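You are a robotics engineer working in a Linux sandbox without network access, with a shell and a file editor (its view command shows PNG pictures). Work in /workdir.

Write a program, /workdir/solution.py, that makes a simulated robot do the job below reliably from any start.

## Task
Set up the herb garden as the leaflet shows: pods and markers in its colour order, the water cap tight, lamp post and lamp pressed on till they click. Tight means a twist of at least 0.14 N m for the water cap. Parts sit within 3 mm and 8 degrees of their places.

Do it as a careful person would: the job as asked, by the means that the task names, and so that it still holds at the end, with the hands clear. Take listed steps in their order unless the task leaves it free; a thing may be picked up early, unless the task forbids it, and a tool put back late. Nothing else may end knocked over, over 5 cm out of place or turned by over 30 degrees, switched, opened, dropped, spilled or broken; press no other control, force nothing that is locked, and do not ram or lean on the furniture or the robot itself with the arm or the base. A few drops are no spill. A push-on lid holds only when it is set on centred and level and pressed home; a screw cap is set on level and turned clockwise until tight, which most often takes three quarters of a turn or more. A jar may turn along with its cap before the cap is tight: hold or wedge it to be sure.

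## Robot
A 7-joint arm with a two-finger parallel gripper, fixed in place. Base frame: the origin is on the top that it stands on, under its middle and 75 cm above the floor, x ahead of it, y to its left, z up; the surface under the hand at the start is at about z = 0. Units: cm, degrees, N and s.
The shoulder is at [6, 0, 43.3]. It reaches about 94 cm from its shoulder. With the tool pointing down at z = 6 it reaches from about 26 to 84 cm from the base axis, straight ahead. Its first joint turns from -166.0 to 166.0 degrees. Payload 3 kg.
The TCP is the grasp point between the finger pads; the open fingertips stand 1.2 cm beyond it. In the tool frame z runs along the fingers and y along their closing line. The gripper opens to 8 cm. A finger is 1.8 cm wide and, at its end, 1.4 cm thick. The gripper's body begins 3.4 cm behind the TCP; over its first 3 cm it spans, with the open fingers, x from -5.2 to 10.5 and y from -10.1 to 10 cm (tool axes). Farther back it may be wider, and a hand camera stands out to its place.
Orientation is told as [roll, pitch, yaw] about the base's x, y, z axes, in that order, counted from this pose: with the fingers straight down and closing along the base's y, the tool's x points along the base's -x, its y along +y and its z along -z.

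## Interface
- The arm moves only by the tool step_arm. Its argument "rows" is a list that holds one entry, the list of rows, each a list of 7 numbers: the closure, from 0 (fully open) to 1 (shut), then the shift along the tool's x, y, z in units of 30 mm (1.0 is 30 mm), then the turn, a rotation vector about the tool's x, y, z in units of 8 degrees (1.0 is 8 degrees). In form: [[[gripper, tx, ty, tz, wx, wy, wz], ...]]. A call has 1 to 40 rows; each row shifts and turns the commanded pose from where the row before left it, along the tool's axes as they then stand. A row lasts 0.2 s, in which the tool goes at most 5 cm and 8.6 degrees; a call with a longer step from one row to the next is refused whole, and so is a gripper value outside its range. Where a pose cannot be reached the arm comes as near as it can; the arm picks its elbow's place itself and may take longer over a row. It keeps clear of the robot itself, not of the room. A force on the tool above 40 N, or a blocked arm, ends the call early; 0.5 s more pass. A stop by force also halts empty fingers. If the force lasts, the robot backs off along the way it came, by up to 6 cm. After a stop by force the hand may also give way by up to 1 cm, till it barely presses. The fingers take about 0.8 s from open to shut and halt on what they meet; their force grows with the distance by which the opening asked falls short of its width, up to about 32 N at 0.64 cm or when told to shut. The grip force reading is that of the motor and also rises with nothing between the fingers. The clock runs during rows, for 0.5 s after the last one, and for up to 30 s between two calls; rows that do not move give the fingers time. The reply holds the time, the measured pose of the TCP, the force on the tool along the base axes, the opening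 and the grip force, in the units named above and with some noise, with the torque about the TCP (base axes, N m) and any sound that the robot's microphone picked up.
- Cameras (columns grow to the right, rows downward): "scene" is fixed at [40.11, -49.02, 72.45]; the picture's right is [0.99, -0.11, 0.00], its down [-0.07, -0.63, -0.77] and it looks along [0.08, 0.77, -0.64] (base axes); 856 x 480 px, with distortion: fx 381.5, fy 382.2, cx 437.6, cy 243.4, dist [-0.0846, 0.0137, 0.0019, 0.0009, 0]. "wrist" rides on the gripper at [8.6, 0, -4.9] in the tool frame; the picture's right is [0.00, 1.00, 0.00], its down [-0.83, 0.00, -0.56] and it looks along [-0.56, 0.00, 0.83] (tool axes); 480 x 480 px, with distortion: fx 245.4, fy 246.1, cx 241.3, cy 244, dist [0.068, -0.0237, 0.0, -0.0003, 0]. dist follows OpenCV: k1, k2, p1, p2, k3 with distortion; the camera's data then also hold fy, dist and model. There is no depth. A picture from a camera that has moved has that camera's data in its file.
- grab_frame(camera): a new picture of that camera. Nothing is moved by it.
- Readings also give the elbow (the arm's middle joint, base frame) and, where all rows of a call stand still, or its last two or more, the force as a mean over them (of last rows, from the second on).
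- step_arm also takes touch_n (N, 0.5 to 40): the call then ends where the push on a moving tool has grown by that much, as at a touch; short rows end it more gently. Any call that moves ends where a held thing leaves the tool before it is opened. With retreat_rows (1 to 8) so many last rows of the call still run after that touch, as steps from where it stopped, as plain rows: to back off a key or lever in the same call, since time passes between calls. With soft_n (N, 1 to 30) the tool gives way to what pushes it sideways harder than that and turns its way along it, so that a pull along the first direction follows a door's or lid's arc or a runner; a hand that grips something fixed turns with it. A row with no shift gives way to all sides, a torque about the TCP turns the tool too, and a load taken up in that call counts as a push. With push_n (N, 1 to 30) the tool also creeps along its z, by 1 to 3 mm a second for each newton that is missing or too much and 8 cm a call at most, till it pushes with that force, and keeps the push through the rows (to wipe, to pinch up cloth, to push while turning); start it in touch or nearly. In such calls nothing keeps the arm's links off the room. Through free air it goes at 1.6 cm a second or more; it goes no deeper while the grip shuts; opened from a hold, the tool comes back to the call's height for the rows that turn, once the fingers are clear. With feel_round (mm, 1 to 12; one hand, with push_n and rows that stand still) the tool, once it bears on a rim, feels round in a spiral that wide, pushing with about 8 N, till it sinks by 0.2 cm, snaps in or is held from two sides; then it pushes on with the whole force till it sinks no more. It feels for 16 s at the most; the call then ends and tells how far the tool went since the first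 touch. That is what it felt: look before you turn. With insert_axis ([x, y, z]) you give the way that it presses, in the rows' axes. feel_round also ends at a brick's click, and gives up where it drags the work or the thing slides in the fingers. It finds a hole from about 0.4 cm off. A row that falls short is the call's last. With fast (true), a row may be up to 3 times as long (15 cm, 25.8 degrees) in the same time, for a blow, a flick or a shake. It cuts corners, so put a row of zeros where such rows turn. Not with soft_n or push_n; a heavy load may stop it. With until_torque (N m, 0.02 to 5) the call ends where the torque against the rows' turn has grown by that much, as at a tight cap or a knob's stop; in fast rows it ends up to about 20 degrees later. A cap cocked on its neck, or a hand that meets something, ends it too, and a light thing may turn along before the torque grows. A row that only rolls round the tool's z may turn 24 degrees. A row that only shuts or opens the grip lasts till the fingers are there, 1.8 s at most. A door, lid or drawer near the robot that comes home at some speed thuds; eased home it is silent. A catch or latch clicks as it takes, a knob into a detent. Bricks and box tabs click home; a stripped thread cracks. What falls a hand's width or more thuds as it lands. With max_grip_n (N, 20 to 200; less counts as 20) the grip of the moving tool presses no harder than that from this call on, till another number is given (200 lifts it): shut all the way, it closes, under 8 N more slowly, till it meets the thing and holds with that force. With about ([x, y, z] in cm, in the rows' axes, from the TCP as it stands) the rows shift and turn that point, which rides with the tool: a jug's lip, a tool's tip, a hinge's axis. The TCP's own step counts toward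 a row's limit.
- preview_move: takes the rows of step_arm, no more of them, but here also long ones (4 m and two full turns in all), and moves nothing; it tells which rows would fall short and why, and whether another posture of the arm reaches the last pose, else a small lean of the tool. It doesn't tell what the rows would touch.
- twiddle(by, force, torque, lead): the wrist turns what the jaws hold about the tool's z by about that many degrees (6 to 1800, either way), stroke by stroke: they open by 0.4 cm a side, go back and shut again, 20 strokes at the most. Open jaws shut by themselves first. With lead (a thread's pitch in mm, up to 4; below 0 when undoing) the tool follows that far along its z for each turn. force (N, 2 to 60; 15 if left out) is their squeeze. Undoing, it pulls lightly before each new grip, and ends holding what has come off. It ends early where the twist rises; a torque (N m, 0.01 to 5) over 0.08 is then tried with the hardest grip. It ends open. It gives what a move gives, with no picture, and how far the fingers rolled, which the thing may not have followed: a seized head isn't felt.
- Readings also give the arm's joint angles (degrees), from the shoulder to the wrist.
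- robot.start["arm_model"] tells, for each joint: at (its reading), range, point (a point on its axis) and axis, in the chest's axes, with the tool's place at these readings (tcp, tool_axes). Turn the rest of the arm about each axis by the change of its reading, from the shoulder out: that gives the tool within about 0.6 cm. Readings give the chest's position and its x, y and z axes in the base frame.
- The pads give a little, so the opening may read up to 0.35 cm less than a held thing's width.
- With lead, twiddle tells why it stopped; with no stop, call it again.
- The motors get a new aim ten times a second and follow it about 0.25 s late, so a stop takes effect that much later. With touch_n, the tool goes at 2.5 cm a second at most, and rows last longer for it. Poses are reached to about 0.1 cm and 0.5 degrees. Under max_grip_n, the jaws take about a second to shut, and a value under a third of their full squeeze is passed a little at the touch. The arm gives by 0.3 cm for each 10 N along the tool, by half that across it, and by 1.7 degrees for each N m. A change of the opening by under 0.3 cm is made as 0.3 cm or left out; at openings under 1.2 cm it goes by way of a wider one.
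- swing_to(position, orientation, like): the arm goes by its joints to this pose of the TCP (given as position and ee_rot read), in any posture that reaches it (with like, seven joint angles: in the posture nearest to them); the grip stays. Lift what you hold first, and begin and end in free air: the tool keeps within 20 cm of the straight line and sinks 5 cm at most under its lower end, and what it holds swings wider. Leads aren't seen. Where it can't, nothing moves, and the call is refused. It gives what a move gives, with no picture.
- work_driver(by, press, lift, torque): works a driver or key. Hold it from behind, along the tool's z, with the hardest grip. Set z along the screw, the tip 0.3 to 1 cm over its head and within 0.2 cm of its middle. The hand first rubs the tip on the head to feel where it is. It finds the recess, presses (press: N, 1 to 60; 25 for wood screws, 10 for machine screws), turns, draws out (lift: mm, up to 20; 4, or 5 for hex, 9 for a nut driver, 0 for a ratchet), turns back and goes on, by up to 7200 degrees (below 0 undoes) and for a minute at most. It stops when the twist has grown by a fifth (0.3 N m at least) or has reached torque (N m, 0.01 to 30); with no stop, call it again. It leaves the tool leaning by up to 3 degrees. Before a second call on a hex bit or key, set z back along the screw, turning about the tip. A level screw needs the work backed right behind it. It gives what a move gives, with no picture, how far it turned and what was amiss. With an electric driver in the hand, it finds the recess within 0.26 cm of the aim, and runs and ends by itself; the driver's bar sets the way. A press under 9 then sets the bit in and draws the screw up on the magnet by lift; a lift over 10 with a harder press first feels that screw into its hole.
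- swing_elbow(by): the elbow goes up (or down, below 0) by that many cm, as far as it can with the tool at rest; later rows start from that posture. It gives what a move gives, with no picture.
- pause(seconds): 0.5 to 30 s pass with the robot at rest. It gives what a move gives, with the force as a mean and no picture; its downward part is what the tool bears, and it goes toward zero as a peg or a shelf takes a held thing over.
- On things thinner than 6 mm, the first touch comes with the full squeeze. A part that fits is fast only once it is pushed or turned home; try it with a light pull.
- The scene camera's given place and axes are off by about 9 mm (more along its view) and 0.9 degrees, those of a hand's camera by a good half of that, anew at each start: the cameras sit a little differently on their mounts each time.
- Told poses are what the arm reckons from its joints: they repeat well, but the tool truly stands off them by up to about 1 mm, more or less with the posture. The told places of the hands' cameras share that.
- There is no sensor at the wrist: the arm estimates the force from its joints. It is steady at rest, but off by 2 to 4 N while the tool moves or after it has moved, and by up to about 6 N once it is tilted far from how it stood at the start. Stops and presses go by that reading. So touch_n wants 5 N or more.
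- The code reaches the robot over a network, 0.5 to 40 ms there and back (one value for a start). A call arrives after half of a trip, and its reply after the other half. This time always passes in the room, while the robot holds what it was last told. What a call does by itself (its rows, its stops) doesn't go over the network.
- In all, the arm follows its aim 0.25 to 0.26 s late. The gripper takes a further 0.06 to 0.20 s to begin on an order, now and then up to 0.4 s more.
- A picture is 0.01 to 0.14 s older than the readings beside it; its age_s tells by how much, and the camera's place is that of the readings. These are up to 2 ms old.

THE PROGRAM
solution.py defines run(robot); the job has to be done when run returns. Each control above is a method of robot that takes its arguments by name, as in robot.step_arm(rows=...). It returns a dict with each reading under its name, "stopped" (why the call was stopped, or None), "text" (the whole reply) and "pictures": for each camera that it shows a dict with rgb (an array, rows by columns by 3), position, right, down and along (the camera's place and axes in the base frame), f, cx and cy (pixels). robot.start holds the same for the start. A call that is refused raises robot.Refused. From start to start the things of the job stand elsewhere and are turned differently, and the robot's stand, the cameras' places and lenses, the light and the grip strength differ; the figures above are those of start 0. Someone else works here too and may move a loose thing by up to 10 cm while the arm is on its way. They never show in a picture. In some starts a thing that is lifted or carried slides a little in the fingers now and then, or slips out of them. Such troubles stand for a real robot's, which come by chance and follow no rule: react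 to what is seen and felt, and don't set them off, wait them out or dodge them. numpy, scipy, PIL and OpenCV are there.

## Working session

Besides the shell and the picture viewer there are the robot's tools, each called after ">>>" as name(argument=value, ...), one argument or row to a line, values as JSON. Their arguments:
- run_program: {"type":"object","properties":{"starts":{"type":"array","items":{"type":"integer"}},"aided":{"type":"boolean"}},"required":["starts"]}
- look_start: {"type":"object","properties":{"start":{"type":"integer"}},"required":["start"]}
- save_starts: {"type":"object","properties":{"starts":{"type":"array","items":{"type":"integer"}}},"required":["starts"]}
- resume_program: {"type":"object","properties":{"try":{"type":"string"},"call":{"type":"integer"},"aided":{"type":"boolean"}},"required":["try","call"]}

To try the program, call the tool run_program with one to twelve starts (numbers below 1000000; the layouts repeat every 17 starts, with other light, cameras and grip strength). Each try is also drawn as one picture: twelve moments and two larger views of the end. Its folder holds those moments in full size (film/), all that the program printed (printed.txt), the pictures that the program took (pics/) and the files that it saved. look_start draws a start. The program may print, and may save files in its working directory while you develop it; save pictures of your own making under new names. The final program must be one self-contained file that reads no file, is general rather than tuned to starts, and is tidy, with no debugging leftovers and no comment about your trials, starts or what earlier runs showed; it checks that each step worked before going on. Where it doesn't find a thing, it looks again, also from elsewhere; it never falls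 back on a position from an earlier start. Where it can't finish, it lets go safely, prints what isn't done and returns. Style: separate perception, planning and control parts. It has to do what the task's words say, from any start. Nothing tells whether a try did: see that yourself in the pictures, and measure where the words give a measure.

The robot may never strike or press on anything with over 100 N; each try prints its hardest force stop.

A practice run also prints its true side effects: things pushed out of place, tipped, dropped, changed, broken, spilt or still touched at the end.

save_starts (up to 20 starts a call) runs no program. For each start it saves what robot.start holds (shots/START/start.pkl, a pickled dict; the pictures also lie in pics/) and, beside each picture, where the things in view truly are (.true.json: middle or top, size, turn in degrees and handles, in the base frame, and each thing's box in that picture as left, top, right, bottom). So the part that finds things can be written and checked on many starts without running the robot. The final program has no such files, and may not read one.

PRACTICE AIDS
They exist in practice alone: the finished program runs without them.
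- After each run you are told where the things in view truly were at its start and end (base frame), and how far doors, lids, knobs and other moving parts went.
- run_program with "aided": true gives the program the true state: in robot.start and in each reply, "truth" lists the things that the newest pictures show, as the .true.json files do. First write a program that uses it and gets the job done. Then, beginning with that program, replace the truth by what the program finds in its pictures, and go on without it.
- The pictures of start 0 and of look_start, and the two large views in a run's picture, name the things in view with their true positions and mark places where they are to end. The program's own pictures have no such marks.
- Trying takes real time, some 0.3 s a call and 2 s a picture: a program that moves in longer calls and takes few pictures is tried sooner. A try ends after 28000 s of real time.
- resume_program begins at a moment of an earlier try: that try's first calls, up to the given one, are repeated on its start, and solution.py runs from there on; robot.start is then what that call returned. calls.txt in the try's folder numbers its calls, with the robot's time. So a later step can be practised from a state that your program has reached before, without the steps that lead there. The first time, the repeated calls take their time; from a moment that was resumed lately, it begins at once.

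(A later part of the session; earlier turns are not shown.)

```bash
cd /workdir && cat src/40_perc*
```

```text
# ======================================================================================
# Perception
# ======================================================================================

COARSE = 5          # pixels to a cell of a depth picture
PAD = 34
FINE = (0.5, 0.3, 0.2, 0.1)     # how far edges are looked for in the rounds of a fit
PLAIN = 18          # a part is in plain view when so many points of its outline are
CELL = 0.6          # the size of the cells in which the work space is searched
# For each colour: its hue, how far the hue may stray, and the least saturation and brightness.
HUES = {'red': (2, 9, 0.42, 0.2), 'orange': (19.5, 5.5, 0.66, 0.25), 'yellow': (50, 12, 0.52, 0.22),
        'green': (135, 35, 0.3, 0.1), 'blue': (226, 14, 0.3, 0.3), 'purple': (272, 22, 0.28, 0.16)}


def ramp(value, zero, one):
    return np.clip((value - zero) / (one - zero), 0, 1)


def sample(image, uv):
    """The image's values at the places uv (last axis: column, row)."""
    count = uv.size // 2
    grid = np.zeros((count // 1024 + 1, 1024, 2), np.float32)
    grid.reshape(-1, 2)[:count] = uv.reshape(-1, 2)
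    values = cv2.remap(image, grid, None, cv2.INTER_LINEAR, borderMode=cv2.BORDER_REPLICATE)
    return values.reshape(-1, *image.shape[2:])[:count].reshape(uv.shape[:-1] + image.shape[2:])


@dataclass
class Eye:
    """The hand's camera: how it sits on its mount, and the gains that take its colour cast out."""
    mount: Pose = field(default_factory=Pose)
    balance: np.ndarray = field(default_factory=lambda: np.ones(3, np.float32))


class View:
    """A picture of the hand's camera."""

    def __init__(self, eye, picture, tool, opening):
        self.eye, self.tool = eye, tool
        u, _, vt = np.linalg.svd(np.array([picture['right'], picture['down'], picture['along']], float).T)
        self.told = Pose(picture['position'], u @ vt)
        self.focal = np.array([picture['f'], picture.get('fy', picture['f'])], float)
        self.centre = np.array([picture['cx'], picture['cy']], float)
        self.distortion = np.array(picture.get('dist', np.zeros(5)), float)
        self.rgb = cv2.GaussianBlur(np.asarray(picture['rgb'], np.float32) / 255, (0, 0), 0.6)
        self.size = np.array(self.rgb.shape[1::-1])
        self.hand = Obstacles([s.placed(tool) for s in hand_solids(opening)])
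        self.tints = {}

    @property
    def camera(self):
        return self.told * self.eye.mount

    def project(self, points, camera=None):
        local = (camera or self.camera).inv()(points)
        flat = np.clip(local[..., :2] / np.maximum(local[..., 2:], 0.01), -1.3, 1.3)
        x, y = flat[..., 0], flat[..., 1]
        k1, k2, p1, p2, k3 = self.distortion
        r2 = x * x + y * y
        radial = 1 + r2 * (k1 + r2 * (k2 + r2 * k3))
        bent = np.stack([x * radial + 2 * p1 * x * y + p2 * (r2 + 2 * x * x),
                         y * radial + 2 * p2 * x * y + p1 * (r2 + 2 * y * y)], -1)
        return np.where(local[..., 2:] > 1, bent * self.focal + self.centre, -99.0)

    def frames(self, uv):
        return ((uv > 3) & (uv < self.size - 4)).all(-1)

    def sees(self, points, things, grow=0.12):
        eye = self.camera.p
        return (self.frames(self.project(points)) & (self.hand.entry(eye, points, 0.15) > 1).all(0)
                & (things.entry(eye, points, grow) > 1).all(0))

    def depths(self, things, grow):
        """A coarse picture of how far each ray goes before it meets one of the things."""
        grid = np.stack(np.meshgrid(*[np.arange(COARSE / 2, n, COARSE) for n in self.size]), -1)
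        matrix = np.array([[self.focal[0], 0, self.centre[0]], [0, self.focal[1], self.centre[1]], [0, 0, 1]])
        flat = cv2.undistortPoints(grid.reshape(-1, 1, 2), matrix, self.distortion)[:, 0]
        rays = self.camera(unit(np.c_[flat, np.ones(len(flat))]))
        return things.entry(self.camera.p, rays, grow).min(0, initial=999).reshape(grid.shape[:2])

    def tint(self, name):
        """How well each pixel agrees with a tint, from 0 to 1."""
        if name not in self.tints:
            self.tints[name] = tint_map(self.rgb * self.eye.balance, name).astype(np.float32)
        return self.tints[name]

    def slopes(self, name):
        """The gradient of a tint's picture."""
        if (name, 'slopes') not in self.tints:
            self.tints[name, 'slopes'] = np.dstack(np.gradient(cv2.GaussianBlur(self.tint(name), (0, 0), 0.8))[::-1])
        return self.tints[name, 'slopes']

    def outline(self, corners, pose, spacing=4.0):
        """Points on the outline of a convex body (in its frame), and the outward directions in the picture."""
        local = (self.camera.inv() * pose)(corners)
        flat = local[:, :2] / np.maximum(local[:, 2:], 0.5) * self.focal
        loop = cv2.convexHull(flat.astype(np.float32), returnPoints=False)[:, 0]
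        loop = np.r_[loop, loop[0]]
        length = np.r_[0, np.cumsum(np.linalg.norm(np.diff(flat[loop], axis=0), axis=1) + 1e-9)]
        count = int(np.clip(length[-1] / spacing, 8, 120))
        at = (np.arange(count) + 0.5) * length[-1] / count
        k = np.searchsorted(length, at) - 1
        a, b = corners[loop[k]], corners[loop[k + 1]]
        points = a + ((at - length[k]) / (length[k + 1] - length[k]))[:, None] * (b - a)
        tangent = unit(self.project(pose(points + 0.02 * unit(b - a))) - self.project(pose(points)))
        return points, tangent[:, ::-1] * [1, -1]

    def edges(self, uv, normals, tint, reach):
        """How far along each normal the likeliest edge of a patch of that tint lies, and how clear it is."""
        steps = np.arange(-np.ceil(reach) - 2.5, np.ceil(reach) + 2.6, 0.5)
        places = uv[:, None] + normals[:, None] * steps[:, None]
        colours, member = sample(self.rgb, places), sample(self.tint(tint), places)
        change = np.linalg.norm(colours[:, 5:-3] - colours[:, 3:-5], axis=2)
        level = (colours[:, 8:] + colours[:, :-8]).mean(2) / 2
        contrast = np.linalg.norm(colours[:, 7:-1] - colours[:, 1:-7], axis=2) / (level + 0.12)
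        polarity = 1.0 if tint == 'any' else ramp(member[:, :-8] - member[:, 8:], 0.0, 0.2)
        steps, clear = steps[5:-5], (ramp(contrast, 0.06, 0.3) * polarity)[:, 1:-1]
        before, here, after = change[:, :-2], change[:, 1:-1], change[:, 2:]
        clear *= (here >= before) & (here > after)
        rows, best = np.arange(len(uv)), (clear * here ** 0.5 * np.exp(-(steps / reach) ** 2)).argmax(1)
        before, here, after = before[rows, best], here[rows, best], after[rows, best]
        return steps[best] + 0.25 * np.clip((before - after) / np.minimum(before - 2 * here + after, -1e-9), -1, 1), clear[rows, best]


def tint_map(rgb, name):
    hue, saturation, value = np.moveaxis(cv2.cvtColor(rgb, cv2.COLOR_RGB2HSV), 2, 0)
    blueness = (rgb[..., 2] - rgb[..., 0]) / (value + 0.1)
    if name in HUES:
        middle, stray, vivid, bright = HUES[name]
        return (ramp(abs((hue - middle + 180) % 360 - 180), 1.2 * stray, 0.7 * stray)
                * ramp(saturation, vivid - 0.08, vivid + 0.08) * ramp(value, 0.6 * bright, 1.2 * bright))
    if name == 'black':
        return ramp(np.log(value + 0.04), np.log(0.42), np.log(0.09))
    if name == 'glass':
        return ramp(blueness, -0.35, 0.16) * ramp(value, 0.15, 0.5) * ramp(saturation * (blueness > 0), 0.5, 0.35)
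    if name == 'white':
        return ramp(value, 0.35, 0.75) * ramp(saturation + 0.2 * (blueness < 0), 0.5, 0.3)
    return 1 - np.sqrt(value) if name == 'any' else 1 - value


@dataclass
class Contour:
    """The visible part of one body's outline in one view."""
    view: View
    body: Body
    points: np.ndarray
    normals: np.ndarray


def contours_of(looks, pose, views, things, floor=-np.inf):
    found = []
    for view in views:
        if not view.frames(view.project(pose(looks.corners))).any():
            continue
        eye = pose.inv()(view.camera.p)
        for k, body in enumerate(looks.bodies):
            if not body.lying and abs(pose.R[2, 2]) < 0.7:
                continue
            points, normals = view.outline(body.corners, pose)
            keep = view.sees(pose(points), things) & looks.shows(k, eye, points) & (pose(points)[:, 2] > floor)
            if keep.sum() > 2:
                found.append(Contour(view, body, points[keep], normals[keep]))
    return found


def find_edges(contour, pose, reach):
    """The edges near a contour: their places in the picture, their offsets and how clear they are."""
    view, points = contour.view, pose(contour.points)
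    uv = view.project(points)
    pixels = np.clip(reach * view.focal[0] / np.linalg.norm(points.mean(0) - view.camera.p), 1.6, 25)
    offsets, clear = view.edges(uv, contour.normals, contour.body.tint, pixels)
    return uv + offsets[:, None] * contour.normals, offsets, clear, pixels


def fit(looks, views, things, model, count, reaches, floor=-np.inf):
    """Fits the outlines to the edges in the views. model(x) gives the pose and the camera's mount for
    count numbers x that are expected to be about 0, give or take 1. Returns the numbers."""
    x = np.zeros(count)
    eye = views[0].eye
    for reach in reaches:
        pose, eye.mount = model(x)
        trials = [model(x + 1e-3 * e) for e in np.eye(count)]
        errors, slopes, weights, scales = [], [], [], []
        for c in contours_of(looks, pose, views, things, floor):
            target, offsets, clear, pixels = find_edges(c, pose, reach)
            moved = np.array([c.view.project(p(c.points), c.view.told * mount) for p, mount in trials])
            slopes.append((((moved - target) * c.normals).sum(2) + offsets).T / 1e-3)
            errors.append(offsets)
            weights.append(clear * c.body.weight)
            scales.append(np.full(len(clear), 0.25 + pixels / 5))
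        if not errors:
            break
        errors, slopes, weights, scales = map(np.concatenate, (errors, slopes, weights, scales))
        step = np.zeros(count)
        for widen in (3, 2, 1, 1, 1):
            w = weights / (1 + ((errors - slopes @ step) / (widen * scales)) ** 2) / (2 * scales) ** 2
            step = np.linalg.solve(slopes.T * w @ slopes + np.eye(count), slopes.T * w @ errors - x)
        x += step
    eye.mount = model(x)[1]
    return x


@dataclass
class Match:
    """How well a thing at some pose agrees with the pictures."""
    share: float                # of its visible outline that lies on edges
    visible: float              # the number of points on that outline
    views: int                  # in how many views most of what is visible does so


def match_of(looks, pose, views, things, floor=-np.inf):
    hits, totals = np.zeros((2, len(views)))
    for c in contours_of(looks, pose, views, things, floor):
        _, offsets, clear, pixels = find_edges(c, pose, 0.1)
        hits[views.index(c.view)] += c.body.weight * (clear * ramp(abs(offsets) / pixels, 1.1, 0.5)).sum()
        totals[views.index(c.view)] += c.body.weight * len(clear)
    return Match(hits.sum() / (totals.sum() + 3), totals.sum(), int((hits > 0.4 * totals + 2).sum()))


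def shifted(pose, motion, centre):
    """The pose after a shift and a turn (six numbers) about a point."""
    return pose.turned(turn(motion[3:]), centre).moved(motion[:3])


def fit_trough(views, trough, things, reaches, with_mount):
    """The trough's pose from its openings; with views from many sides, the camera's mount as well."""
    mount = views[0].eye.mount
    spread = np.r_[1.0, 1.0, 0.01 if with_mount else 0.5, 0, 0, 2.0, np.repeat([0.5, 0.6], 3) * with_mount]

    def model(x):
        x = x * spread
        return shifted(trough, x[:6], trough.p), mount * Pose(x[6:9], turn(x[9:]))

    return model(fit(TROUGH_LOOKS, views, things, model, 12, reaches))[0]


def find_trough(view):
    """Looks for the trough's row of holes in one view."""
    step, radius = 0.15, HOLE_RADIUS
    xs, ys = np.arange(*AREA[0], step), np.arange(*AREA[1], step)
    plane = np.stack([*np.meshgrid(xs, ys), np.full((len(ys), len(xs)), BOARD_TOP + TROUGH_HEIGHT)], -1)
    uv = view.project(plane)
    grey = cv2.GaussianBlur(sample(view.rgb.mean(2), uv), (0, 0), 1.5)
    slope = np.array(np.gradient(grey))[::-1]
    slope *= view.frames(uv) / (np.linalg.norm(slope, axis=0) + 0.01)
    offset = np.array(np.meshgrid(*[np.arange(-18, 19) * step] * 2))
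    rim = np.exp(-((np.hypot(*offset) - radius) / step) ** 2)
    roundness = sum(cv2.filter2D(s, -1, o / radius * rim / rim.sum()) for s, o in zip(slope, offset))
    peaks = (roundness > 0.55) & (roundness == cv2.dilate(roundness, np.ones((21, 21))))
    holes = plane[peaks][np.argsort(-roundness[peaks])[:8]]
    found = []
    for first, last in itertools.permutations(holes, 2):
        if abs(np.linalg.norm(first - last) / np.linalg.norm(HOLES[0] - HOLES[-1]) - 1) < 0.08:
            R = turn_onto(Y, first - last) if (first - last)[1] > 0 else turn_onto(-Y, first - last) @ about(2, 180)
            guess = Pose((first + last) / 2 - R @ (HOLES[0] + HOLES[-1]) / 2, R)
            pose = fit_trough([view], guess, Obstacles([]), (0.8, 0.5, 0.3, 0.2), False)
            found.append((match_of(TROUGH_LOOKS, pose, [view], Obstacles([])).share, pose))
    support, pose = max(found, key=lambda f: f[0], default=(0, None))
    return Pose([*pose.p[:2], BOARD_TOP + TROUGH_HEIGHT], pose.R) if support > 0.72 else None


def balance_of(views, trough):
    """The gains that make the trough's top grey."""
    points = trough([(x, y, 0) for x in (-3.3, 2.8) for y in range(-10, 17, 2)])
    white = np.median(np.vstack([sample(v.rgb, v.project(points))[v.sees(points, Obstacles([]))] for v in views]), 0)
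    return (white.mean() / white).astype(np.float32)


def read_leaflet(view, trough):
    """The colours in the leaflet's plan of the garden, beginning at the end that is far from the blue cap, or None."""
    step = 0.1
    ys, zs = np.arange(24, -24, -step), np.arange(22, 0, -step)
    face = np.stack([np.zeros((len(zs), len(ys))), *np.meshgrid(ys, zs)], -1)
    uv = view.project((trough * LEAFLET_FACE)(face))
    rgb = sample(view.rgb, uv)
    paper = cv2.medianBlur((rgb * 255).astype(np.uint8), 61).astype(np.float32) + 5
    hue, saturation, _ = np.moveaxis(cv2.cvtColor(cv2.GaussianBlur(rgb / paper, (0, 0), 2.5), cv2.COLOR_RGB2HSV), 2, 0)
    vivid = ramp(saturation, 0.12, 0.3) * view.frames(uv)
    ink = {name: cv2.blur(ramp(abs((hue - HUES[name][0] + 180) % 360 - 180), 32, 16) * vivid, (9, 9))
           for name in COLOURS + ('blue',)}
    readings = []
    for pitch in np.arange(2.3, 3.2, 0.1) / step:
        row = {(name, k): np.roll(ink[name], (round(0.3 * pitch), round((4.05 - k) * pitch)), (0, 1))
               for name in COLOURS for k in range(4)}
        readings += [(np.minimum.reduce([ink['blue']] + [row[name, k] for k, name in enumerate(order)]).max(), order)
                     for order in itertools.permutations(COLOURS)]
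    score, order = max(readings)
    return order if score > 0.3 and all(s < score / 2 for s, other in readings if other != order) else None


def floor_of(part):
    return part.pose.p[2] + part.depth + 0.1 if part.depth else -np.inf


def fit_part(part, views, things, reaches, spread=None, frame=None):
    """The part moved to where its outlines fit best, and the match there. The spread tells how far it may shift
    along and turn about the axes of the frame; without one it keeps resting as it does."""
    frame = frame or Pose(part.pose(part.looks.anchor))
    if spread is None:
        spread = (1, 1, 0, 0, 0, 0 if part.kind.round else 12) if part.standing else (1, 1, 0.1, 1, 1, 15)
    free = np.diag(spread)[np.flatnonzero(spread)]
    mount = views[0].eye.mount

    def model(x):
        motion = x @ free
        return shifted(part.pose, np.r_[frame.R @ motion[:3], frame.R @ motion[3:]], frame.p), mount

    pose = model(fit(part.looks, views, things, model, len(free), reaches, floor_of(part)))[0]
    return replace(part, pose=pose), match_of(part.looks, pose, views, things, floor_of(part))


def sweep(part, views, things, reach, step=0.15):
    """The part slid over its top to where its outlines lie best on edges, and the share of them that then do."""
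    line = np.arange(-int(reach / step), int(reach / step) + 1) * step
    shifts = np.stack(np.meshgrid(line, line), -1).reshape(-1, 2).astype(np.float32)
    score, total = np.zeros(len(shifts)), 8.0
    for c in contours_of(part.looks, part.pose, views, things, floor_of(part)):
        every = 1 + len(c.points) // 40
        points, normals = part.pose(c.points[::every]), c.normals[::every].astype(np.float32)
        uv = c.view.project(points)
        rates = np.array([(c.view.project(points + axis) - c.view.project(points - axis)).ravel() / 2 for axis in (X, Y)])
        slopes = sample(c.view.slopes(c.body.tint), uv + (shifts @ rates).reshape(len(shifts), -1, 2))
        fall = -(slopes[..., 0] * normals[:, 0] + slopes[..., 1] * normals[:, 1])
        evidence = np.tanh(abs(fall) / 0.03) if c.body.tint == 'any' else np.tanh(np.maximum(fall, -0.02) / 0.07)
        score += every * c.body.weight * evidence.sum(1)
        total += every * c.body.weight * len(points)
    best = (score / total - 0.01 * (shifts ** 2).sum(1) / reach ** 2).argmax()
    return replace(part, pose=part.pose.moved(np.r_[shifts[best], 0])), score[best] / total


def align(part, views, things, reach):
    """As sweep, but the part may turn on its top as well."""
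    best = sweep(part, views, things, reach)
    for angle in () if part.kind.round and part.standing else (16, 8, 4):
        part = best[0]
        turned = [replace(part, pose=part.pose.turned(about(2, a), part.middle)) for a in (angle, -angle)]
        best = max([best] + [sweep(t, views, things, 0.9) for t in turned], key=lambda f: f[1])
    return best


def refit(part, views, things):
    """The part where the views show it, near the place where it was, and the match there."""
    fitted, match = fit_part(part, views, things, FINE)
    if match.share < 0.55 and match.visible > PLAIN:
        farther, other = fit_part(sweep(part, views, things, 1.5)[0], views, things, FINE)
        if other.share > match.share + 0.15:
            return farther, other
    return fitted, match


def fit_held(part, view, things):
    """The part where it has slid to in the fingers, or None if the view doesn't tell that it has."""
    _, staying = fit_part(part, [view], things, (0.15, 0.1), (0.01, 0.01, 0.01, 0.1, 0.2, 0.1), view.tool)
    guesses = [replace(part, pose=part.pose.moved(-drop * Z).turned(turn(angle * view.tool.R[:, 1]), view.tool.p))
               for drop, angle in ((0, 0), (0.5, 0), (1.0, 0), (0, 12), (0, -12))]
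    slid, match = max((fit_part(guess, [view], things, FINE, (0.3, 0.03, 0.3, 0.5, 4, 0.5), view.tool) for guess in guesses),
                      key=lambda f: f[1].share)
    print('         held: staying %.2f slid %.2f' % (staying.share, match.share), 'foot', slid.pose.p - part.pose.p, 'turn', view.tool.R.T @ turn_of(slid.pose.R @ part.pose.R.T)) #dev
    return slid if match.share > max(staying.share + 0.2, 0.55) else None


@functools.lru_cache(None)
def rests_of(kind):
    """The ways in which a kind of part can rest with its anchor over the origin: the pose and the depth in a holder,
    points that then show the part's tint and points round them that don't."""
    looks = looks_of(kind, 'own')
    found = []
    for tilt, depth in [(tilt, 0.0) for tilt in kind.tilts] + [(0 * Y, kind.holder)] * (kind.holder > 0):
        R = turn(tilt)
        standing = abs(R[2, 2]) > 0.99
        corners = looks.corners @ R.T
        pose = Pose(-(R @ looks.anchor) * [1, 1, 0] - (corners[:, 2].min() - 0.2 * (kind is MARKER and standing)) * Z, R)
        bodies = [b for b in looks.bodies if b.tint == looks.tint or not standing and b.tint == 'any']
        bodies = bodies[:1] if kind is DOME and standing else bodies
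        corners = pose(np.vstack([b.corners for b in bodies]))
        points = np.random.default_rng(0).uniform(corners.min(0) - 1.5, corners.max(0) + 1.5, (20000, 3))
        points = points[points[:, 2] > depth]
        distance = Obstacles([b.solid.placed(pose) for b in bodies]).distance(points)
        inner = points[distance < 0.15 + 0.3 * distance.min()][:40]
        outer = points[(abs(distance - 1.0) < 0.2) & (points[:, 2] > inner[:, 2].mean())][:40]
        turns = [0] if standing and kind.round else range(0, 180 if standing else 360, 6 if kind in (LAMP, POST) else 15)
        found += [(Pose(R=about(2, yaw)) * pose, depth, inner @ about(2, yaw).T, outer @ about(2, yaw).T) for yaw in turns]
    return found


class Search:
    """Finds parts in views from several sides. Each cell of the space gets the share of the views in which it
    shows a tint; where these fit the shape of a resting part, the part's outlines are fitted to the pictures."""

    def __init__(self, views, area=AREA):
        self.views = views
        self.low = np.r_[area[:, 0], 0.3]
        axes = [np.arange(a, b, CELL) for a, b in zip(self.low, np.r_[area[:, 1], 19.0])]
        cells = np.stack(np.meshgrid(*axes, indexing='ij'), -1)
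        self.shape, cells = cells.shape[:3], cells.reshape(-1, 3)
        self.sights = []
        for view in views:
            uv = view.project(cells)
            inside = np.flatnonzero(view.frames(uv))
            column, row = (uv[inside] // COARSE).astype(int).T
            self.sights.append((inside, uv[inside].astype(np.float32), row * (view.size[0] // COARSE) + column,
                                np.linalg.norm(cells[inside] - view.camera.p, axis=1).astype(np.float32)))

    def votes(self, tint, scene):
        tints = {'white', 'glass'} if tint in ('white', 'glass') else {tint}
        alike = [s for part in scene.parts for s in part.solids() if any(b.tint in tints for b in part.looks.bodies)]
        alike += [s.placed(scene.trough) for s in [LEAFLET] + TROUGH_SOLIDS * (tint in ('white', 'glass'))]
        alike += STAND * (tint in ('black', 'white', 'glass'))
        things, alike = scene.obstacles(), Obstacles(alike)
        total, count = np.zeros((2, np.prod(self.shape)), np.float32)
        for view, (inside, uv, ray, distance) in zip(self.views, self.sights):
            depth = np.minimum(view.depths(things, 0.0), view.depths(view.hand, 0.25))
            depth[view.depths(alike, 0.3) < depth + 0.5] = 0
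            seen = distance < depth.ravel()[ray]
            total[inside] += seen * sample(ramp(view.tint(tint), 0.45, 0.8), uv)
            count[inside] += seen
        return (total / (count + 0.5)).reshape(self.shape)

    def guesses(self, kind, colour, scene):
        """Poses in which the part may rest, the likeliest first; a few for each spot."""
        looks = looks_of(kind, colour)
        votes = self.votes(looks.tint, scene)
        columns = np.argwhere(votes.max(2) > 0.4)
        xy = self.low[:2] + CELL * columns
        votes = np.pad(votes, PAD)
        strides = np.array(votes.strides) // votes.itemsize
        found = []
        for level, valid in scene.levels(xy, 0.6):
            base = (columns[valid] + PAD) @ strides[:2] + PAD * strides[2]
            for pose, depth, *points in rests_of(kind) if valid.any() else []:
                if depth and level != BOARD_TOP:
                    continue
                inner, outer = [votes.take(base[:, None] + np.rint((p + (level - self.low[2]) * Z) / CELL).astype(int) @ strides)
                                for p in points]
                score = inner.mean(1) - 0.6 * outer.mean(1)
                found += [(score[k], xy[valid][k], level, pose, depth) for k in np.argsort(-score)[:250] if score[k] > 0.1]
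        middles, spots = np.zeros((0, 2)), []
        for score, place, level, pose, depth in sorted(found, key=lambda f: -f[0]):
            middle = place + pose(kind.height / 2 * Z)[:2]
            near = np.flatnonzero(np.hypot(*(middles - middle).T) < 2.6)
            if not len(near):
                middles, near = np.vstack([middles, middle]), [len(spots)]
                spots.append({})
            rivals = spots[near[0]].setdefault((level, round(pose.R[2, 2], 1), round(pose.R[2, 1], 1)), [])
            if len(rivals) < (1 if abs(pose.R[2, 2]) > 0.99 and kind.round else 8):
                if all((pose.R * other.pose.R).sum() < 2.88 for _, other in rivals):
                    rivals.append((score, Part(kind, pose.moved(np.r_[place, level]), colour, depth)))
        spots = [sorted(sum(spot.values(), []), key=lambda f: -f[0]) for spot in spots]
        return [[part for score, part in spot if score > 0.35 * spot[0][0]] for spot in spots]

    def best_rest(self, guesses, things):
        """Of the guesses for one spot the one that fits best, and its match."""
        swept = sorted((sweep(guess, self.views, things, 2.2) for guess in guesses), key=lambda f: -f[1])
        rivals = [part for part, score in swept[:4] if score > max(0.25, swept[0][1] - 0.2)]
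        fits = [fit_part(align(part, self.views, things, 0.6)[0], self.views, things, FINE) for part in rivals]
        if DEBUG: print('      ', guesses[0], guesses[0].middle, [(round(f[1], 2), round(angle_between(f[0].pose.R[:, 2], Z))) for f in swept[:5]], [(round(f[1].share, 2), f[1].views, round(angle_between(f[0].pose.R[:, 2], Z))) for f in fits]) #dev
        fits += [fit_part(replace(part, pose=part.pose.turned(about(2, 180), part.middle)), self.views, things, FINE)
                 for part, _ in fits if part.kind is DOME and not part.standing]
        return max(fits, key=lambda f: f[1].share + 0.1 * f[0].upright, default=(None, Match(0, 0, 0)))

    def find(self, kind, colour, count, scene):
        """Up to so many parts of a kind that are not yet in the scene."""
        things, found = scene.obstacles(), []
        for guesses in self.guesses(kind, colour, scene)[:count + 6]:
            if any(np.linalg.norm(guesses[0].middle - part.middle) < 3 for part, _ in found):
                continue
            part, match = self.best_rest(guesses, things)
            if match.share > 0.4 and match.views > 1 and things.distance(part.middle) > -0.3:
                found.append((replace(part, sure=part.upright and match.share > 0.62), match.share + 0.15 * part.upright))
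            if sum(part.sure for part, _ in found) >= count:
                break
        best = []
        for part, _ in sorted(found, key=lambda f: -f[1]):
            if len(best) < count and all(np.linalg.norm(part.middle - other.middle) > 3 for other in best):
                best.append(part)
        return best
```

```bash
cd /workdir && cat src/50_plan*
```

```text
# ======================================================================================
# Planning
# ======================================================================================

HAND_MARGIN, FINGER_MARGIN, ARM_MARGIN, SWING_MARGIN = 0.3, 0.15, 1.0, 1.3
JOINT_WEIGHT = np.array([1.0, 1.0, 1.0, 1.0, 0.7, 0.7, 0.4])


@dataclass
class Grasp:
    pose: Pose                  # the tool in the part's frame
    width: float
    opening: float
    merit: float = 0.0


@dataclass
class Access:
    """A way of the tool from free air down to a pose, and the postures in which the arm can go it."""
    way: list                   # in free air, just clear of the part, at the part
    postures: np.ndarray
    goal: Pose                  # the part's pose when the tool is at the way's end


@dataclass
class Transfer:
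    grasp: Grasp
    pick: Access
    place: Access
    score: float


@functools.lru_cache(None)
def fingers(opening):
    return Cloud(finger_skin(opening), cell=1.3)


def contact_points(solid, heading):
    """Where the two pads meet a solid when they close along its y turned by heading; and the width."""
    z = spaced(-solid.half[2], solid.half[2], 0.05 if heading % 90 else 0.1)
    outline = (np.array([[0, solid.half[0], 0]]) @ about(2, heading).T if solid.round else
               loft_skin([(-solid.half[0], solid.half[0], -solid.half[1], solid.half[1], 0)] * 2, 0.15))
    along = outline @ about(2, heading)[:, 1]
    side = np.array([p + h * Z for p in outline[along > along.max() - 1e-3] for h in z])
    return solid.pose(side), solid.pose(side * [-1, -1, 1]), 2 * along.max()


def grip_span(side, p, R):
    """The extent of the contact that lies well inside the pad, for each TCP place p."""
    local = (side - p[:, None]) @ R
    x, z = local[..., 0], local[..., 2]
    on_pad = (abs(x) < 0.78) & (abs(z - PAD_MIDDLE) < PAD_HALF - 0.08)
    extent = [np.where(on_pad, v, -9).max(1) - np.where(on_pad, v, 9).min(1) for v in (x, z)]
    return np.where(on_pad.any(1), np.hypot(*extent), 0)


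@functools.lru_cache(None)
def grasps_of(kind):
    """The ways to hold a kind of part. Round parts may be held from any side; one side is listed."""
    body = Obstacles(kind.solids)
    headings = [(0, 0)] if kind.round else itertools.product([a + b for a in kind.across for b in (0, 180)], kind.skews)
    found = []
    for (across, skew), solid in itertools.product(headings, [kind.solids[k] for k in kind.holds]):
        if skew and across % 180:
            continue
        left, right, width = contact_points(solid, across + skew)
        top = solid.pose.p[2] + solid.half[2]
        reach = 0 if kind.round else solid.half[0 if across % 180 == 0 else 1]
        step = 0.06 if skew else 0.2 if reach < 0.5 else 0.3
        sideways = [-0.4, 0, 0.4] if kind.round else spaced(-reach - 0.6, reach + 0.6, step)
        heights = top + np.r_[np.arange(0.8, -0.6, -max(step, 0.2)), np.arange(-0.8, -min(3.0, 2 * solid.half[2]), -0.6)]
        p = np.array([(u, 0, h) for u in sideways for h in heights]) @ about(2, across + skew).T
        for pitch in kind.pitches:
            R = about(2, across + skew) @ about(1, pitch) @ DOWN
            span = np.minimum(grip_span(left, p, R), grip_span(right, p, R))
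            off_middle = np.hypot(*(p + PAD_MIDDLE * R[:, 2])[:, :2].T)
            merit = (np.minimum(span, 1.3) - 4 * np.exp(-span / 0.35) - 0.5 * off_middle
                     - abs(pitch) / 50 - abs(skew) / 25)
            usable = np.flatnonzero((span > 0.25) & (span < (1.05 if skew else 9)))
            axes = np.broadcast_to(R, (len(usable), 3, 3))
            free = body.clearance(HAND, p[usable], axes, 1.0) > 0.6
            free &= body.clearance(fingers(round(width + 0.4, 1)), p[usable], axes, 0.3) > 0.1
            found += [Grasp(Pose(p[k], R), width, round(width + 2 * kind.spare, 1), merit[k]) for k in usable[free]]
    for side, rise in itertools.product((90, -90), (0.0, 0.5)) if kind is POD else ():
        end_to_end = Pose((PAD_MIDDLE + rise, 0, kind.height / 2), about(0, side) @ about(1, 90) @ DOWN)
        found.append(Grasp(end_to_end, kind.height, FULL_OPENING, -2 - rise))
    return found


def ease_of(obstacles, p, R, opening):
    """A score for how freely the hand stands at each pose; minus infinity where it does not fit."""
    ease = np.full(len(p), -np.inf)
    body = body_room(p, R)
    k = np.flatnonzero(body > 0)
    tips = obstacles.clearance(fingers(opening), p[k], R[k], 1.0)
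    k, tips = k[tips > FINGER_MARGIN], tips[tips > FINGER_MARGIN]
    hand = obstacles.clearance(HAND, p[k], R[k], 2.5)
    ease[k] = np.where(hand > HAND_MARGIN, -6 * np.exp(-hand / 0.7) - 6 * np.exp(-tips / 0.2)
                       - 2 * np.exp(-body[k] / 0.3), -np.inf)
    return ease


def posture_cost(q):
    """Postures near joint limits, with a lying upper arm or a twisted elbow cost more."""
    return (60 * np.exp(-joint_room(q) / 8) + 0.5 * np.maximum(abs(q[:, 2]) - 45, 0) + 3 * np.maximum(q[:, 3] - 158, 0)
            + 1.5 * np.maximum(-q[:, 1] - 25, 0) + 25 * np.exp(-(q[:, 1] / 4) ** 2))


def arm_room(obstacles, q):
    """The clearance of the arm's links from the room and from the hand's camera."""
    centres, radii = arm_balls(q)
    R, elbow, _, tcp = link_frames(q)
    camera = tcp + R[6] @ (CAMERA.p - Z)
    own = (np.linalg.norm(centres - camera[:, None], axis=2) - radii - 2.0).min(1)
    return np.minimum.reduce([(obstacles.distance(centres) - radii).min(1), own, obstacles.distance(elbow) - 8])


def bearable(q):
    return (joint_room(q) > 3) & (q[..., 1] > -60) & (abs(q[..., 2]) < 125)


def swingable(q):
    return bearable(q) & (q[..., 3] < 164.5)


def strain_of(p, R):
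    """For each pose and each family of postures, the cost of the easiest one; infinite if there is none."""
    q, index = solve_postures(p, R, 6.0)
    keep = bearable(q) & (family_of(q) >= 0)
    q, index = q[keep], index[keep]
    strain = np.full((len(p), 3), np.inf)
    np.minimum.at(strain, (index, family_of(q)), posture_cost(q))
    return strain / 50


def sound_postures(obstacles, tool, step=4.0):
    q = postures(tool, step)
    q = q[swingable(q)]
    return q[arm_room(obstacles, q) > ARM_MARGIN] if len(q) else q


def free_postures(obstacles, tool):
    """The postures in which the open hand can stand at a pose well clear of all things."""
    at = stacked([tool])
    room = min(body_room(*at)[0], *(obstacles.clearance(cloud, *at, 3.0)[0] for cloud in (HAND, fingers(FULL_OPENING))))
    return sound_postures(obstacles, tool) if room > SWING_MARGIN else np.zeros((0, 7))


def viewpoints(place, height):
    """For each of several sides, poses from which the hand's camera looks at a place; the better ones first."""
    bearing = np.degrees(np.arctan2(place[1] - SHOULDER[1], place[0] - SHOULDER[0]))
    for side in (0, 80, -80, 150, 40, -40):
        poses = []
        for rise, pitch in itertools.product((0, 5, 11, 18), (5, 25, 42)):
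            R = tool_pose(place, bearing + side, pitch).R
            sight = R @ about(1, -24) @ Z
            poses.append(Pose(place + sight * (height + rise) / sight[2] - R @ CAMERA.p, R))
        yield poses


def along(way, step, turn_step):
    """The poses along a way, with no longer steps than given."""
    poses = [way[0]]
    for a, b in zip(way, way[1:]):
        shift, angle = a.gap_to(b)
        count = int(np.ceil(max(shift / step, angle / turn_step, 1e-6)))
        poses += [a.toward(b, (k + 1) / count) for k in range(count)]
    return poses


def followers(obstacles, way):
    """The postures at a way's first pose from which the arm can follow it with little self-motion."""
    poses = along(way, 2.0, 8.0)
    first = q = sound_postures(obstacles, poses[0], 3.0)
    for pose in poses[1:]:
        every = postures(pose, 1.0)
        if not len(q) or not len(every):
            return first[:0]
        change = np.linalg.norm(every - q[:, None], axis=2)
        q = every[change.argmin(1)]
        keep = (change.min(1) < 22) & (joint_room(q) > 2.5) & (arm_room(obstacles, q) > ARM_MARGIN)
        first, q = first[keep], q[keep]
    return first


def find_access(obstacles, tool, opening, kind, part_pose, depth, family):
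    """A way between a pose at a part and free air, for the open hand and for the hand with the part."""
    held = tool.inv() * part_pose
    drawn = tool.moved(max(depth + 0.6, 2.0) * Z)
    itself = Obstacles([s.placed(part_pose) for s in kind.solids])
    outward = unit((tool.p - SHOULDER) * [1, 1, 0])
    at = stacked([tool])
    hand_limit = min(0.8 * obstacles.clearance(HAND, *at, 1.0)[0], 0.7)
    finger_limit = min(0.8 * obstacles.clearance(fingers(opening), *at, 1.0)[0], 0.4)
    rise = max(7.6 - (drawn.p - tool.p)[2], 2.0)
    legs = [Z, unit(Z + 0.5 * outward), unit(Z - tool.R[:, 2]), unit(Z + outward), unit(Z + 0.6 * Y), unit(Z - 0.6 * Y)]
    upright = turn_of(turn_onto(tool.R[:, 2], -Z))
    rightings = (0, 0.8) if 10 < np.linalg.norm(upright) < 35 else (0,)
    for righting, length, leg in itertools.product(rightings, (rise, rise + 4, rise / 2), legs):
        way = [drawn.moved(length * leg).turned(turn(righting * upright)), drawn, tool]
        if not (family_of(sound_postures(obstacles, way[0])) == family).any():
            continue
        poses = along(way, 0.5, 3.0)
        p, R = stacked(poses)
        upper = along(way[:2], 0.5, 3.0)
        carried = stacked([t * held for t in upper])
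        if min(itself.clearance(cloud, *stacked(upper), 0.5).min() for cloud in (HAND, fingers(opening))) < 0.2:
            continue
        hand, tips = obstacles.clearance(HAND, p, R, 2.0), obstacles.clearance(fingers(opening), p, R, 2.0)
        load = obstacles.clearance(kind.cloud, *carried, 2.0)
        body = body_room(p, R)
        if (body.min() > 0 and hand.min() > hand_limit and tips.min() > finger_limit
                and load.min() > np.clip(load[-1] - 0.05, -0.3, 0.25) and min(hand[0], tips[0], load[0], body[0]) > SWING_MARGIN):
            q = followers(obstacles, way)
            q = q[family_of(q) == family]
            if len(q):
                return Access(way, q, part_pose)
    return None


class Site:
    """The poses of the tool at a part, with a score for each grasp, each family of postures and each side."""

    def __init__(self, obstacles, kind, goals, depth, grasps, banned):
        self.obstacles, self.kind, self.depth, self.grasps = obstacles, kind, depth, grasps
        self.part_poses, self.banned = [side for goal in goals for side in sides_of(kind, goal)], banned
        self.scores = np.zeros((len(grasps), 3, len(self.part_poses)))
        self.rated = np.zeros(len(grasps), bool)
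        self.accesses = {}

    def best(self):
        return self.scores.max(2)

    def rate(self, indices):
        indices = indices[~self.rated[indices]]
        self.rated[indices] = True
        openings = np.array([self.grasps[k].opening for k in indices])
        sp, sR = stacked(self.part_poses)
        for opening in set(openings):
            ks = indices[openings == opening]
            gp, gR = stacked([self.grasps[k].pose for k in ks])
            p, R = np.einsum('sij,gj->gsi', sR, gp) + sp, sR[None] @ gR[:, None]
            p, R = p.reshape(-1, 3), R.reshape(-1, 3, 3)
            scores = np.repeat((ease_of(self.obstacles, p, R, opening) - awkwardness(p, R, self.banned))[:, None], 3, 1)
            fit = np.isfinite(scores[:, 0])
            scores[fit] -= strain_of(p[fit] + max(self.depth + 2.0, 5.0) * Z, R[fit])
            self.scores[ks] = scores.reshape(len(ks), -1, 3).transpose(0, 2, 1)

    def access(self, k, family):
        """The access for a grasp from its best side; if there is none, that side and its like are marked down."""
        side = self.scores[k, family].argmax()
        if (k, family, side) not in self.accesses:
            grasp, pose = self.grasps[k], self.part_poses[side]
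            self.accesses[k, family, side] = find_access(self.obstacles, pose * grasp.pose, grasp.opening,
                                                         self.kind, pose, self.depth, family)
        if self.accesses[k, family, side] is None:
            alike = [j for j, g in enumerate(self.grasps) if np.array_equal(g.pose.R, self.grasps[k].pose.R)]
            self.scores[alike, family, side] -= 1.0
            self.scores[k, family, side] = -np.inf
        return self.accesses[k, family, side]


def awkwardness(p, R, banned):
    """The arm is most at ease with the camera toward its base, and away from poses that it has failed at."""
    inward = unit((SHOULDER - p) * [1, 1, 0])
    near = [(np.linalg.norm(p - t.p, axis=1) < 2) & ((R * t.R).sum((1, 2)) > 2.95) for t in banned]
    return 0.3 * (1 - (R[:, :, 0] * inward).sum(1)) + 3 * np.sum(near, axis=0)


def sides_of(kind, pose):
    if not kind.round:
        return [pose]
    if pose.R[2, 2] > 0.7 or pose.R[2, 2] < -0.7:
        return [pose * Pose(R=about(2, a)) for a in range(0, 360, 10)]
    level = unit(np.cross(Z, pose.R[:, 2]))
    pose = Pose(pose.p, np.c_[np.cross(level, pose.R[:, 2]), level, pose.R[:, 2]])
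    return [pose * Pose(R=about(2, a + b)) for a in (0, 180) for b in (0, -10, 10)]


def plan_transfer(scene, part, goals, lead, worst=-np.inf, banned=()):
    """The best grasp with which a part can be taken and set down at one of the goals."""
    kind, obstacles = part.kind, scene.obstacles(without=part)
    grasps = grasps_of(kind)
    merits = np.array([g.merit for g in grasps])
    pick = Site(obstacles, kind, [part.pose], part.depth, grasps, banned)
    place = Site(obstacles, kind, goals, lead, grasps, banned)
    failures = 0
    while failures < 60:
        by_family = merits[:, None] + pick.best() + place.best()
        totals = by_family.max(1)
        order = np.argsort(-totals)
        k = order[0]
        if totals[k] <= worst:
            break
        unrated = next((site for site in (pick, place) if not site.rated[k]), None)
        if unrated:
            hopeful = order[(totals[order] > worst) & (pick.rated[order] == (unrated is place)) & ~unrated.rated[order]]
            unrated.rate(hopeful[:max(4, 300 // len(unrated.part_poses))])
            continue
        family = by_family[k].argmax()
        way_in = pick.access(k, family)
        way_out = way_in and place.access(k, family)
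        if way_out:
            return Transfer(grasps[k], way_in, way_out, totals[k])
        failures += 1
    return None


def plan_access(obstacles, kind, grasp, goals, lead, banned, family=-1):
    """The best way to one of the goals with a given grasp, if possible in the given family of postures."""
    site = Site(obstacles, kind, goals, lead, [grasp], banned)
    site.rate(np.array([0]))
    for _ in range(30):
        scores = site.best()[0] + 4 * (np.arange(3) == family)
        if not np.isfinite(scores).any():
            break
        access = site.access(0, scores.argmax())
        if access:
            return access
    return None


def stations(scene, part, lying):
    """Where a part can be set down, upright or lying, to be taken anew; and how deep it then stands."""
    kind = part.kind
    if kind is MARKER and not any(seat.part for seat in scene.seats if seat.kind is CAP):
        return [scene.trough * Pose(NECK - 1.65 * Z, about(2, yaw)) for yaw in range(0, 360, 15)], 1.65
    if kind.holder:
        return [], 0.0
    if lying:
        turns = [about(2, yaw) @ turn(kind.tilts[1]) for yaw in range(0, 360, 45)]
    else:
        turns = [np.eye(3)] if kind.round else [about(2, yaw) for yaw in range(0, 360, 30)]
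    others = Obstacles([s for s in scene.fixed() if s.pose.p[2] + s.half[2] > BOARD_TOP + 0.5]
                       + [s for other in scene.parts if other is not part for s in other.solids()])
    inner = BOARD.half[:2] - 5
    grid = np.stack(np.meshgrid(*[np.arange(-h, h, 1.5) for h in inner], [BOARD.half[2] + 2]), -1).reshape(-1, 3)
    spots = (scene.trough * BOARD.pose)(grid)
    merit = np.minimum(others.distance(spots), 11) - 0.2 * abs(off_axis(spots) - 42) - 0.02 * np.linalg.norm(spots - part.middle, axis=1)
    goals = []
    for _ in range(2):
        spot = spots[merit.argmax()]
        merit[np.linalg.norm(spots - spot, axis=1) < 7] = -99
        for R in turns:
            skin = kind.cloud.points.reshape(-1, 3) @ R.T
            pose = Pose(np.r_[spot[:2] - (R @ Z)[:2] * kind.height / 2, BOARD_TOP - skin[:, 2].min()], R)
            ends = (scene.trough * BOARD.pose).inv()(pose.p + skin)
            if others.clearance(kind.cloud, *stacked([pose]), 2.0)[0] > 1.5 and (abs(ends[:, :2]) < BOARD.half[:2] + 3).all():
                goals.append(pose)
    return goals, 0.0


@dataclass
class Move:
    """What is to be done with a part next: it goes to its seat or, without one, to a station."""
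    part: Part
    goals: list
    lead: float
    seat: Seat = None
    transfer: Transfer = None


def plan_move(scene, seats, banned):
    """The next move toward filling one of the seats."""
    def room(part):
        others = Obstacles([s for other in scene.loose() if other is not part for s in other.solids()])
        return np.sort(others.distances(part.middle)[:, 0])[:3].clip(0, 8).sum()

    def straight(part):
        seat = next(s for s in seats if s.colour == part.colour)
        goals = [seat.pose] if part.kind.round else [facing(seat.pose, part)]
        return Move(part, goals, seat.lead, seat)

    def parking(part, lying):
        return Move(part, *stations(scene, part, lying)), -16

    parts = [part for part in scene.loose() if any((s.kind, s.colour) == (part.kind, part.colour) for s in seats)]
    parts.sort(key=lambda part: (not part.upright, -room(part)))
    in_the_way = [other for other in scene.loose() if other not in parts and other.kind.round
                  and any(np.linalg.norm(other.middle - part.middle) < 13 for part in parts)]
    in_the_way.sort(key=lambda other: min(np.linalg.norm(other.middle - part.middle) for part in parts))
    fresh = [other for other in in_the_way if not other.parkings]
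    options = itertools.chain(
        ((straight(part), -6.5) for part in parts if part.upright),
        (parking(part, part.pose.R[2, 2] < -0.7) for part in parts if part.parkings < (1 if part.upright else 6)),
        ((straight(part), -25) for part in parts),
        (parking(other, lying) for other in fresh for lying in (False, True)),
        (parking(part, True) for part in parts if part.kind.round and not part.parkings))
    for move, worst in options:
        move.transfer = move.goals and plan_transfer(scene, move.part, move.goals, move.lead, worst, banned)
        print('      option', move.part, 'seat' if move.seat else 'station', len(move.goals), move.transfer and round(move.transfer.score, 1)) #dev
        if move.transfer:
            return move
    return None


def facing(pose, part):
    """The pose of a seat, or the same turned about, such that the part shows the side that it showed at first."""
    return pose * Pose(R=about(2, 180 * part.backward))


def gentle_stops(a, b):
    """The ends of the pieces into which a swing is cut so that a load hardly sways in any."""
    share = np.linspace(0, 1, 9)[:, None]
    for count in range(1, 6):
        stops = np.linspace(a, b, count + 1)
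        ups = [link_frames(s + share * (t - s))[0][6][:, 2] for s, t in zip(stops, stops[1:])]
        if all((up * unit(up[0] + share * (up[-1] - up[0]))).sum(1).min() > np.cos(np.radians(6.5)) for up in ups):
            break
    return list(stops[1:])


class Router:
    """Finds swings of the arm that keep the hand, its load and the links off all things."""

    def __init__(self, obstacles, opening, load=None):
        self.obstacles = obstacles
        self.clouds = [HAND, fingers(opening)] + ([load] if load else [])
        self.loaded = load is not None
        self.random = np.random.default_rng(0)
        self.refused = []

    def room(self, q):
        R, _, _, p = link_frames(q)
        room = np.minimum(arm_room(self.obstacles, q), body_room(p, R[6]) + SWING_MARGIN)
        for cloud in self.clouds:
            if room.min() > 0:
                room = np.minimum(room, self.obstacles.clearance(cloud, p, R[6], 3.5))
        return room

    def is_free(self, a, b):
        """Whether the swing from a to b is short and keeps more clearance the farther it is from its ends."""
        travel = abs(b - a) @ [0.9, 0.9, 0.7, 0.7, 0.4, 0.4, 0.25]
        share = np.linspace(0, 1, int(travel / 2.0) + 3)
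        q = a + share[:, None] * (b - a)
        p = link_frames(q)[3]
        if (np.linalg.norm(p - p[0] - share[:, None] * (p[-1] - p[0]), axis=1).max() > 14
                or p[:, 2].min() < min(p[0, 2], p[-1, 2]) - 3):
            return False
        if len(q) > 12 and self.room(q[3:-3:6]).min() < 0.3:
            return False
        room = self.room(q)
        needed = np.minimum.reduce([np.full(len(q), SWING_MARGIN), room[0] - 0.2 + 0.1 * share * travel,
                                    room[-1] - 0.2 + 0.1 * (1 - share) * travel])
        return bool((room >= needed).all() and room.min() > 0)

    def via(self, a, b):
        """A random posture in free air, more or less between two others."""
        share = self.random.uniform(-0.1, 1.1)
        middle = a + np.clip(share, 0, 1) * (b - a)
        tool = tool_at(middle)
        if self.random.random() < 0.3:
            q = middle + self.random.normal(0, 15, 7)
        else:
            shift = self.random.normal(0, 3, 3) + self.random.uniform(0, 14) * Z
            shift += self.random.uniform(0, 1) * max(34 - off_axis(tool.p), 0) * unit((tool.p - SHOULDER) * [1, 1, 0])
            upright = turn(self.random.uniform(0, 0.8) * turn_of(turn_onto(tool.R[:, 2], -Z)))
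            options = postures(tool.moved(shift).turned(upright), 6.0)
            options = options[swingable(options)]
            if not len(options):
                return None
            q = options[(abs(options - middle) @ JOINT_WEIGHT + posture_cost(options)).argmin()]
        sound = swingable(q) and all(abs(q - other).max() >= 8 for other in self.refused)
        if self.loaded and family_of(a) == family_of(b) != family_of(q):
            return None
        return q if sound and self.room(q[None])[0] > 2 * SWING_MARGIN else None

    def route(self, start, goals):
        """Postures that lead from the start to one of the goals, or None."""
        for q in self.refused:
            goals = goals[abs(goals - q).max(1) >= 8]
        if not len(goals):
            return None
        goals = goals[np.argsort(abs(goals - start) @ JOINT_WEIGHT * 0.3 + posture_cost(goals))]
        distinct = [goals[0]]
        for q in goals:
            if len(distinct) < 3 and abs(q - np.array(distinct)).max(1).min() > 35:
                distinct.append(q)
        for goal in distinct:
            if self.is_free(start, goal):
                return self.stops([start, goal])
            trees = [[start]], [[goal]]
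            for _ in range(70):
                q = self.via(start, goal)
                if q is None:
                    continue
                links = []
                for tree in trees:
                    near = sorted(tree, key=lambda path: abs(path[-1] - q) @ JOINT_WEIGHT + 40 * len(path))[:2]
                    links.append(next((path for path in near if self.is_free(path[-1], q)), None))
                    if links[-1]:
                        tree.append(links[-1] + [q])
                if all(links):
                    return self.stops(links[0] + [q] + links[1][::-1])
        return None

    def stops(self, path):
        for k in range(len(path) - 2, 0, -1):
            if len(path) > 3 and self.is_free(path[k - 1], path[k + 1]):
                path = path[:k] + path[k + 1:]
        return [q for a, b in zip(path, path[1:]) for q in (gentle_stops(a, b) if self.loaded else [b])]
```

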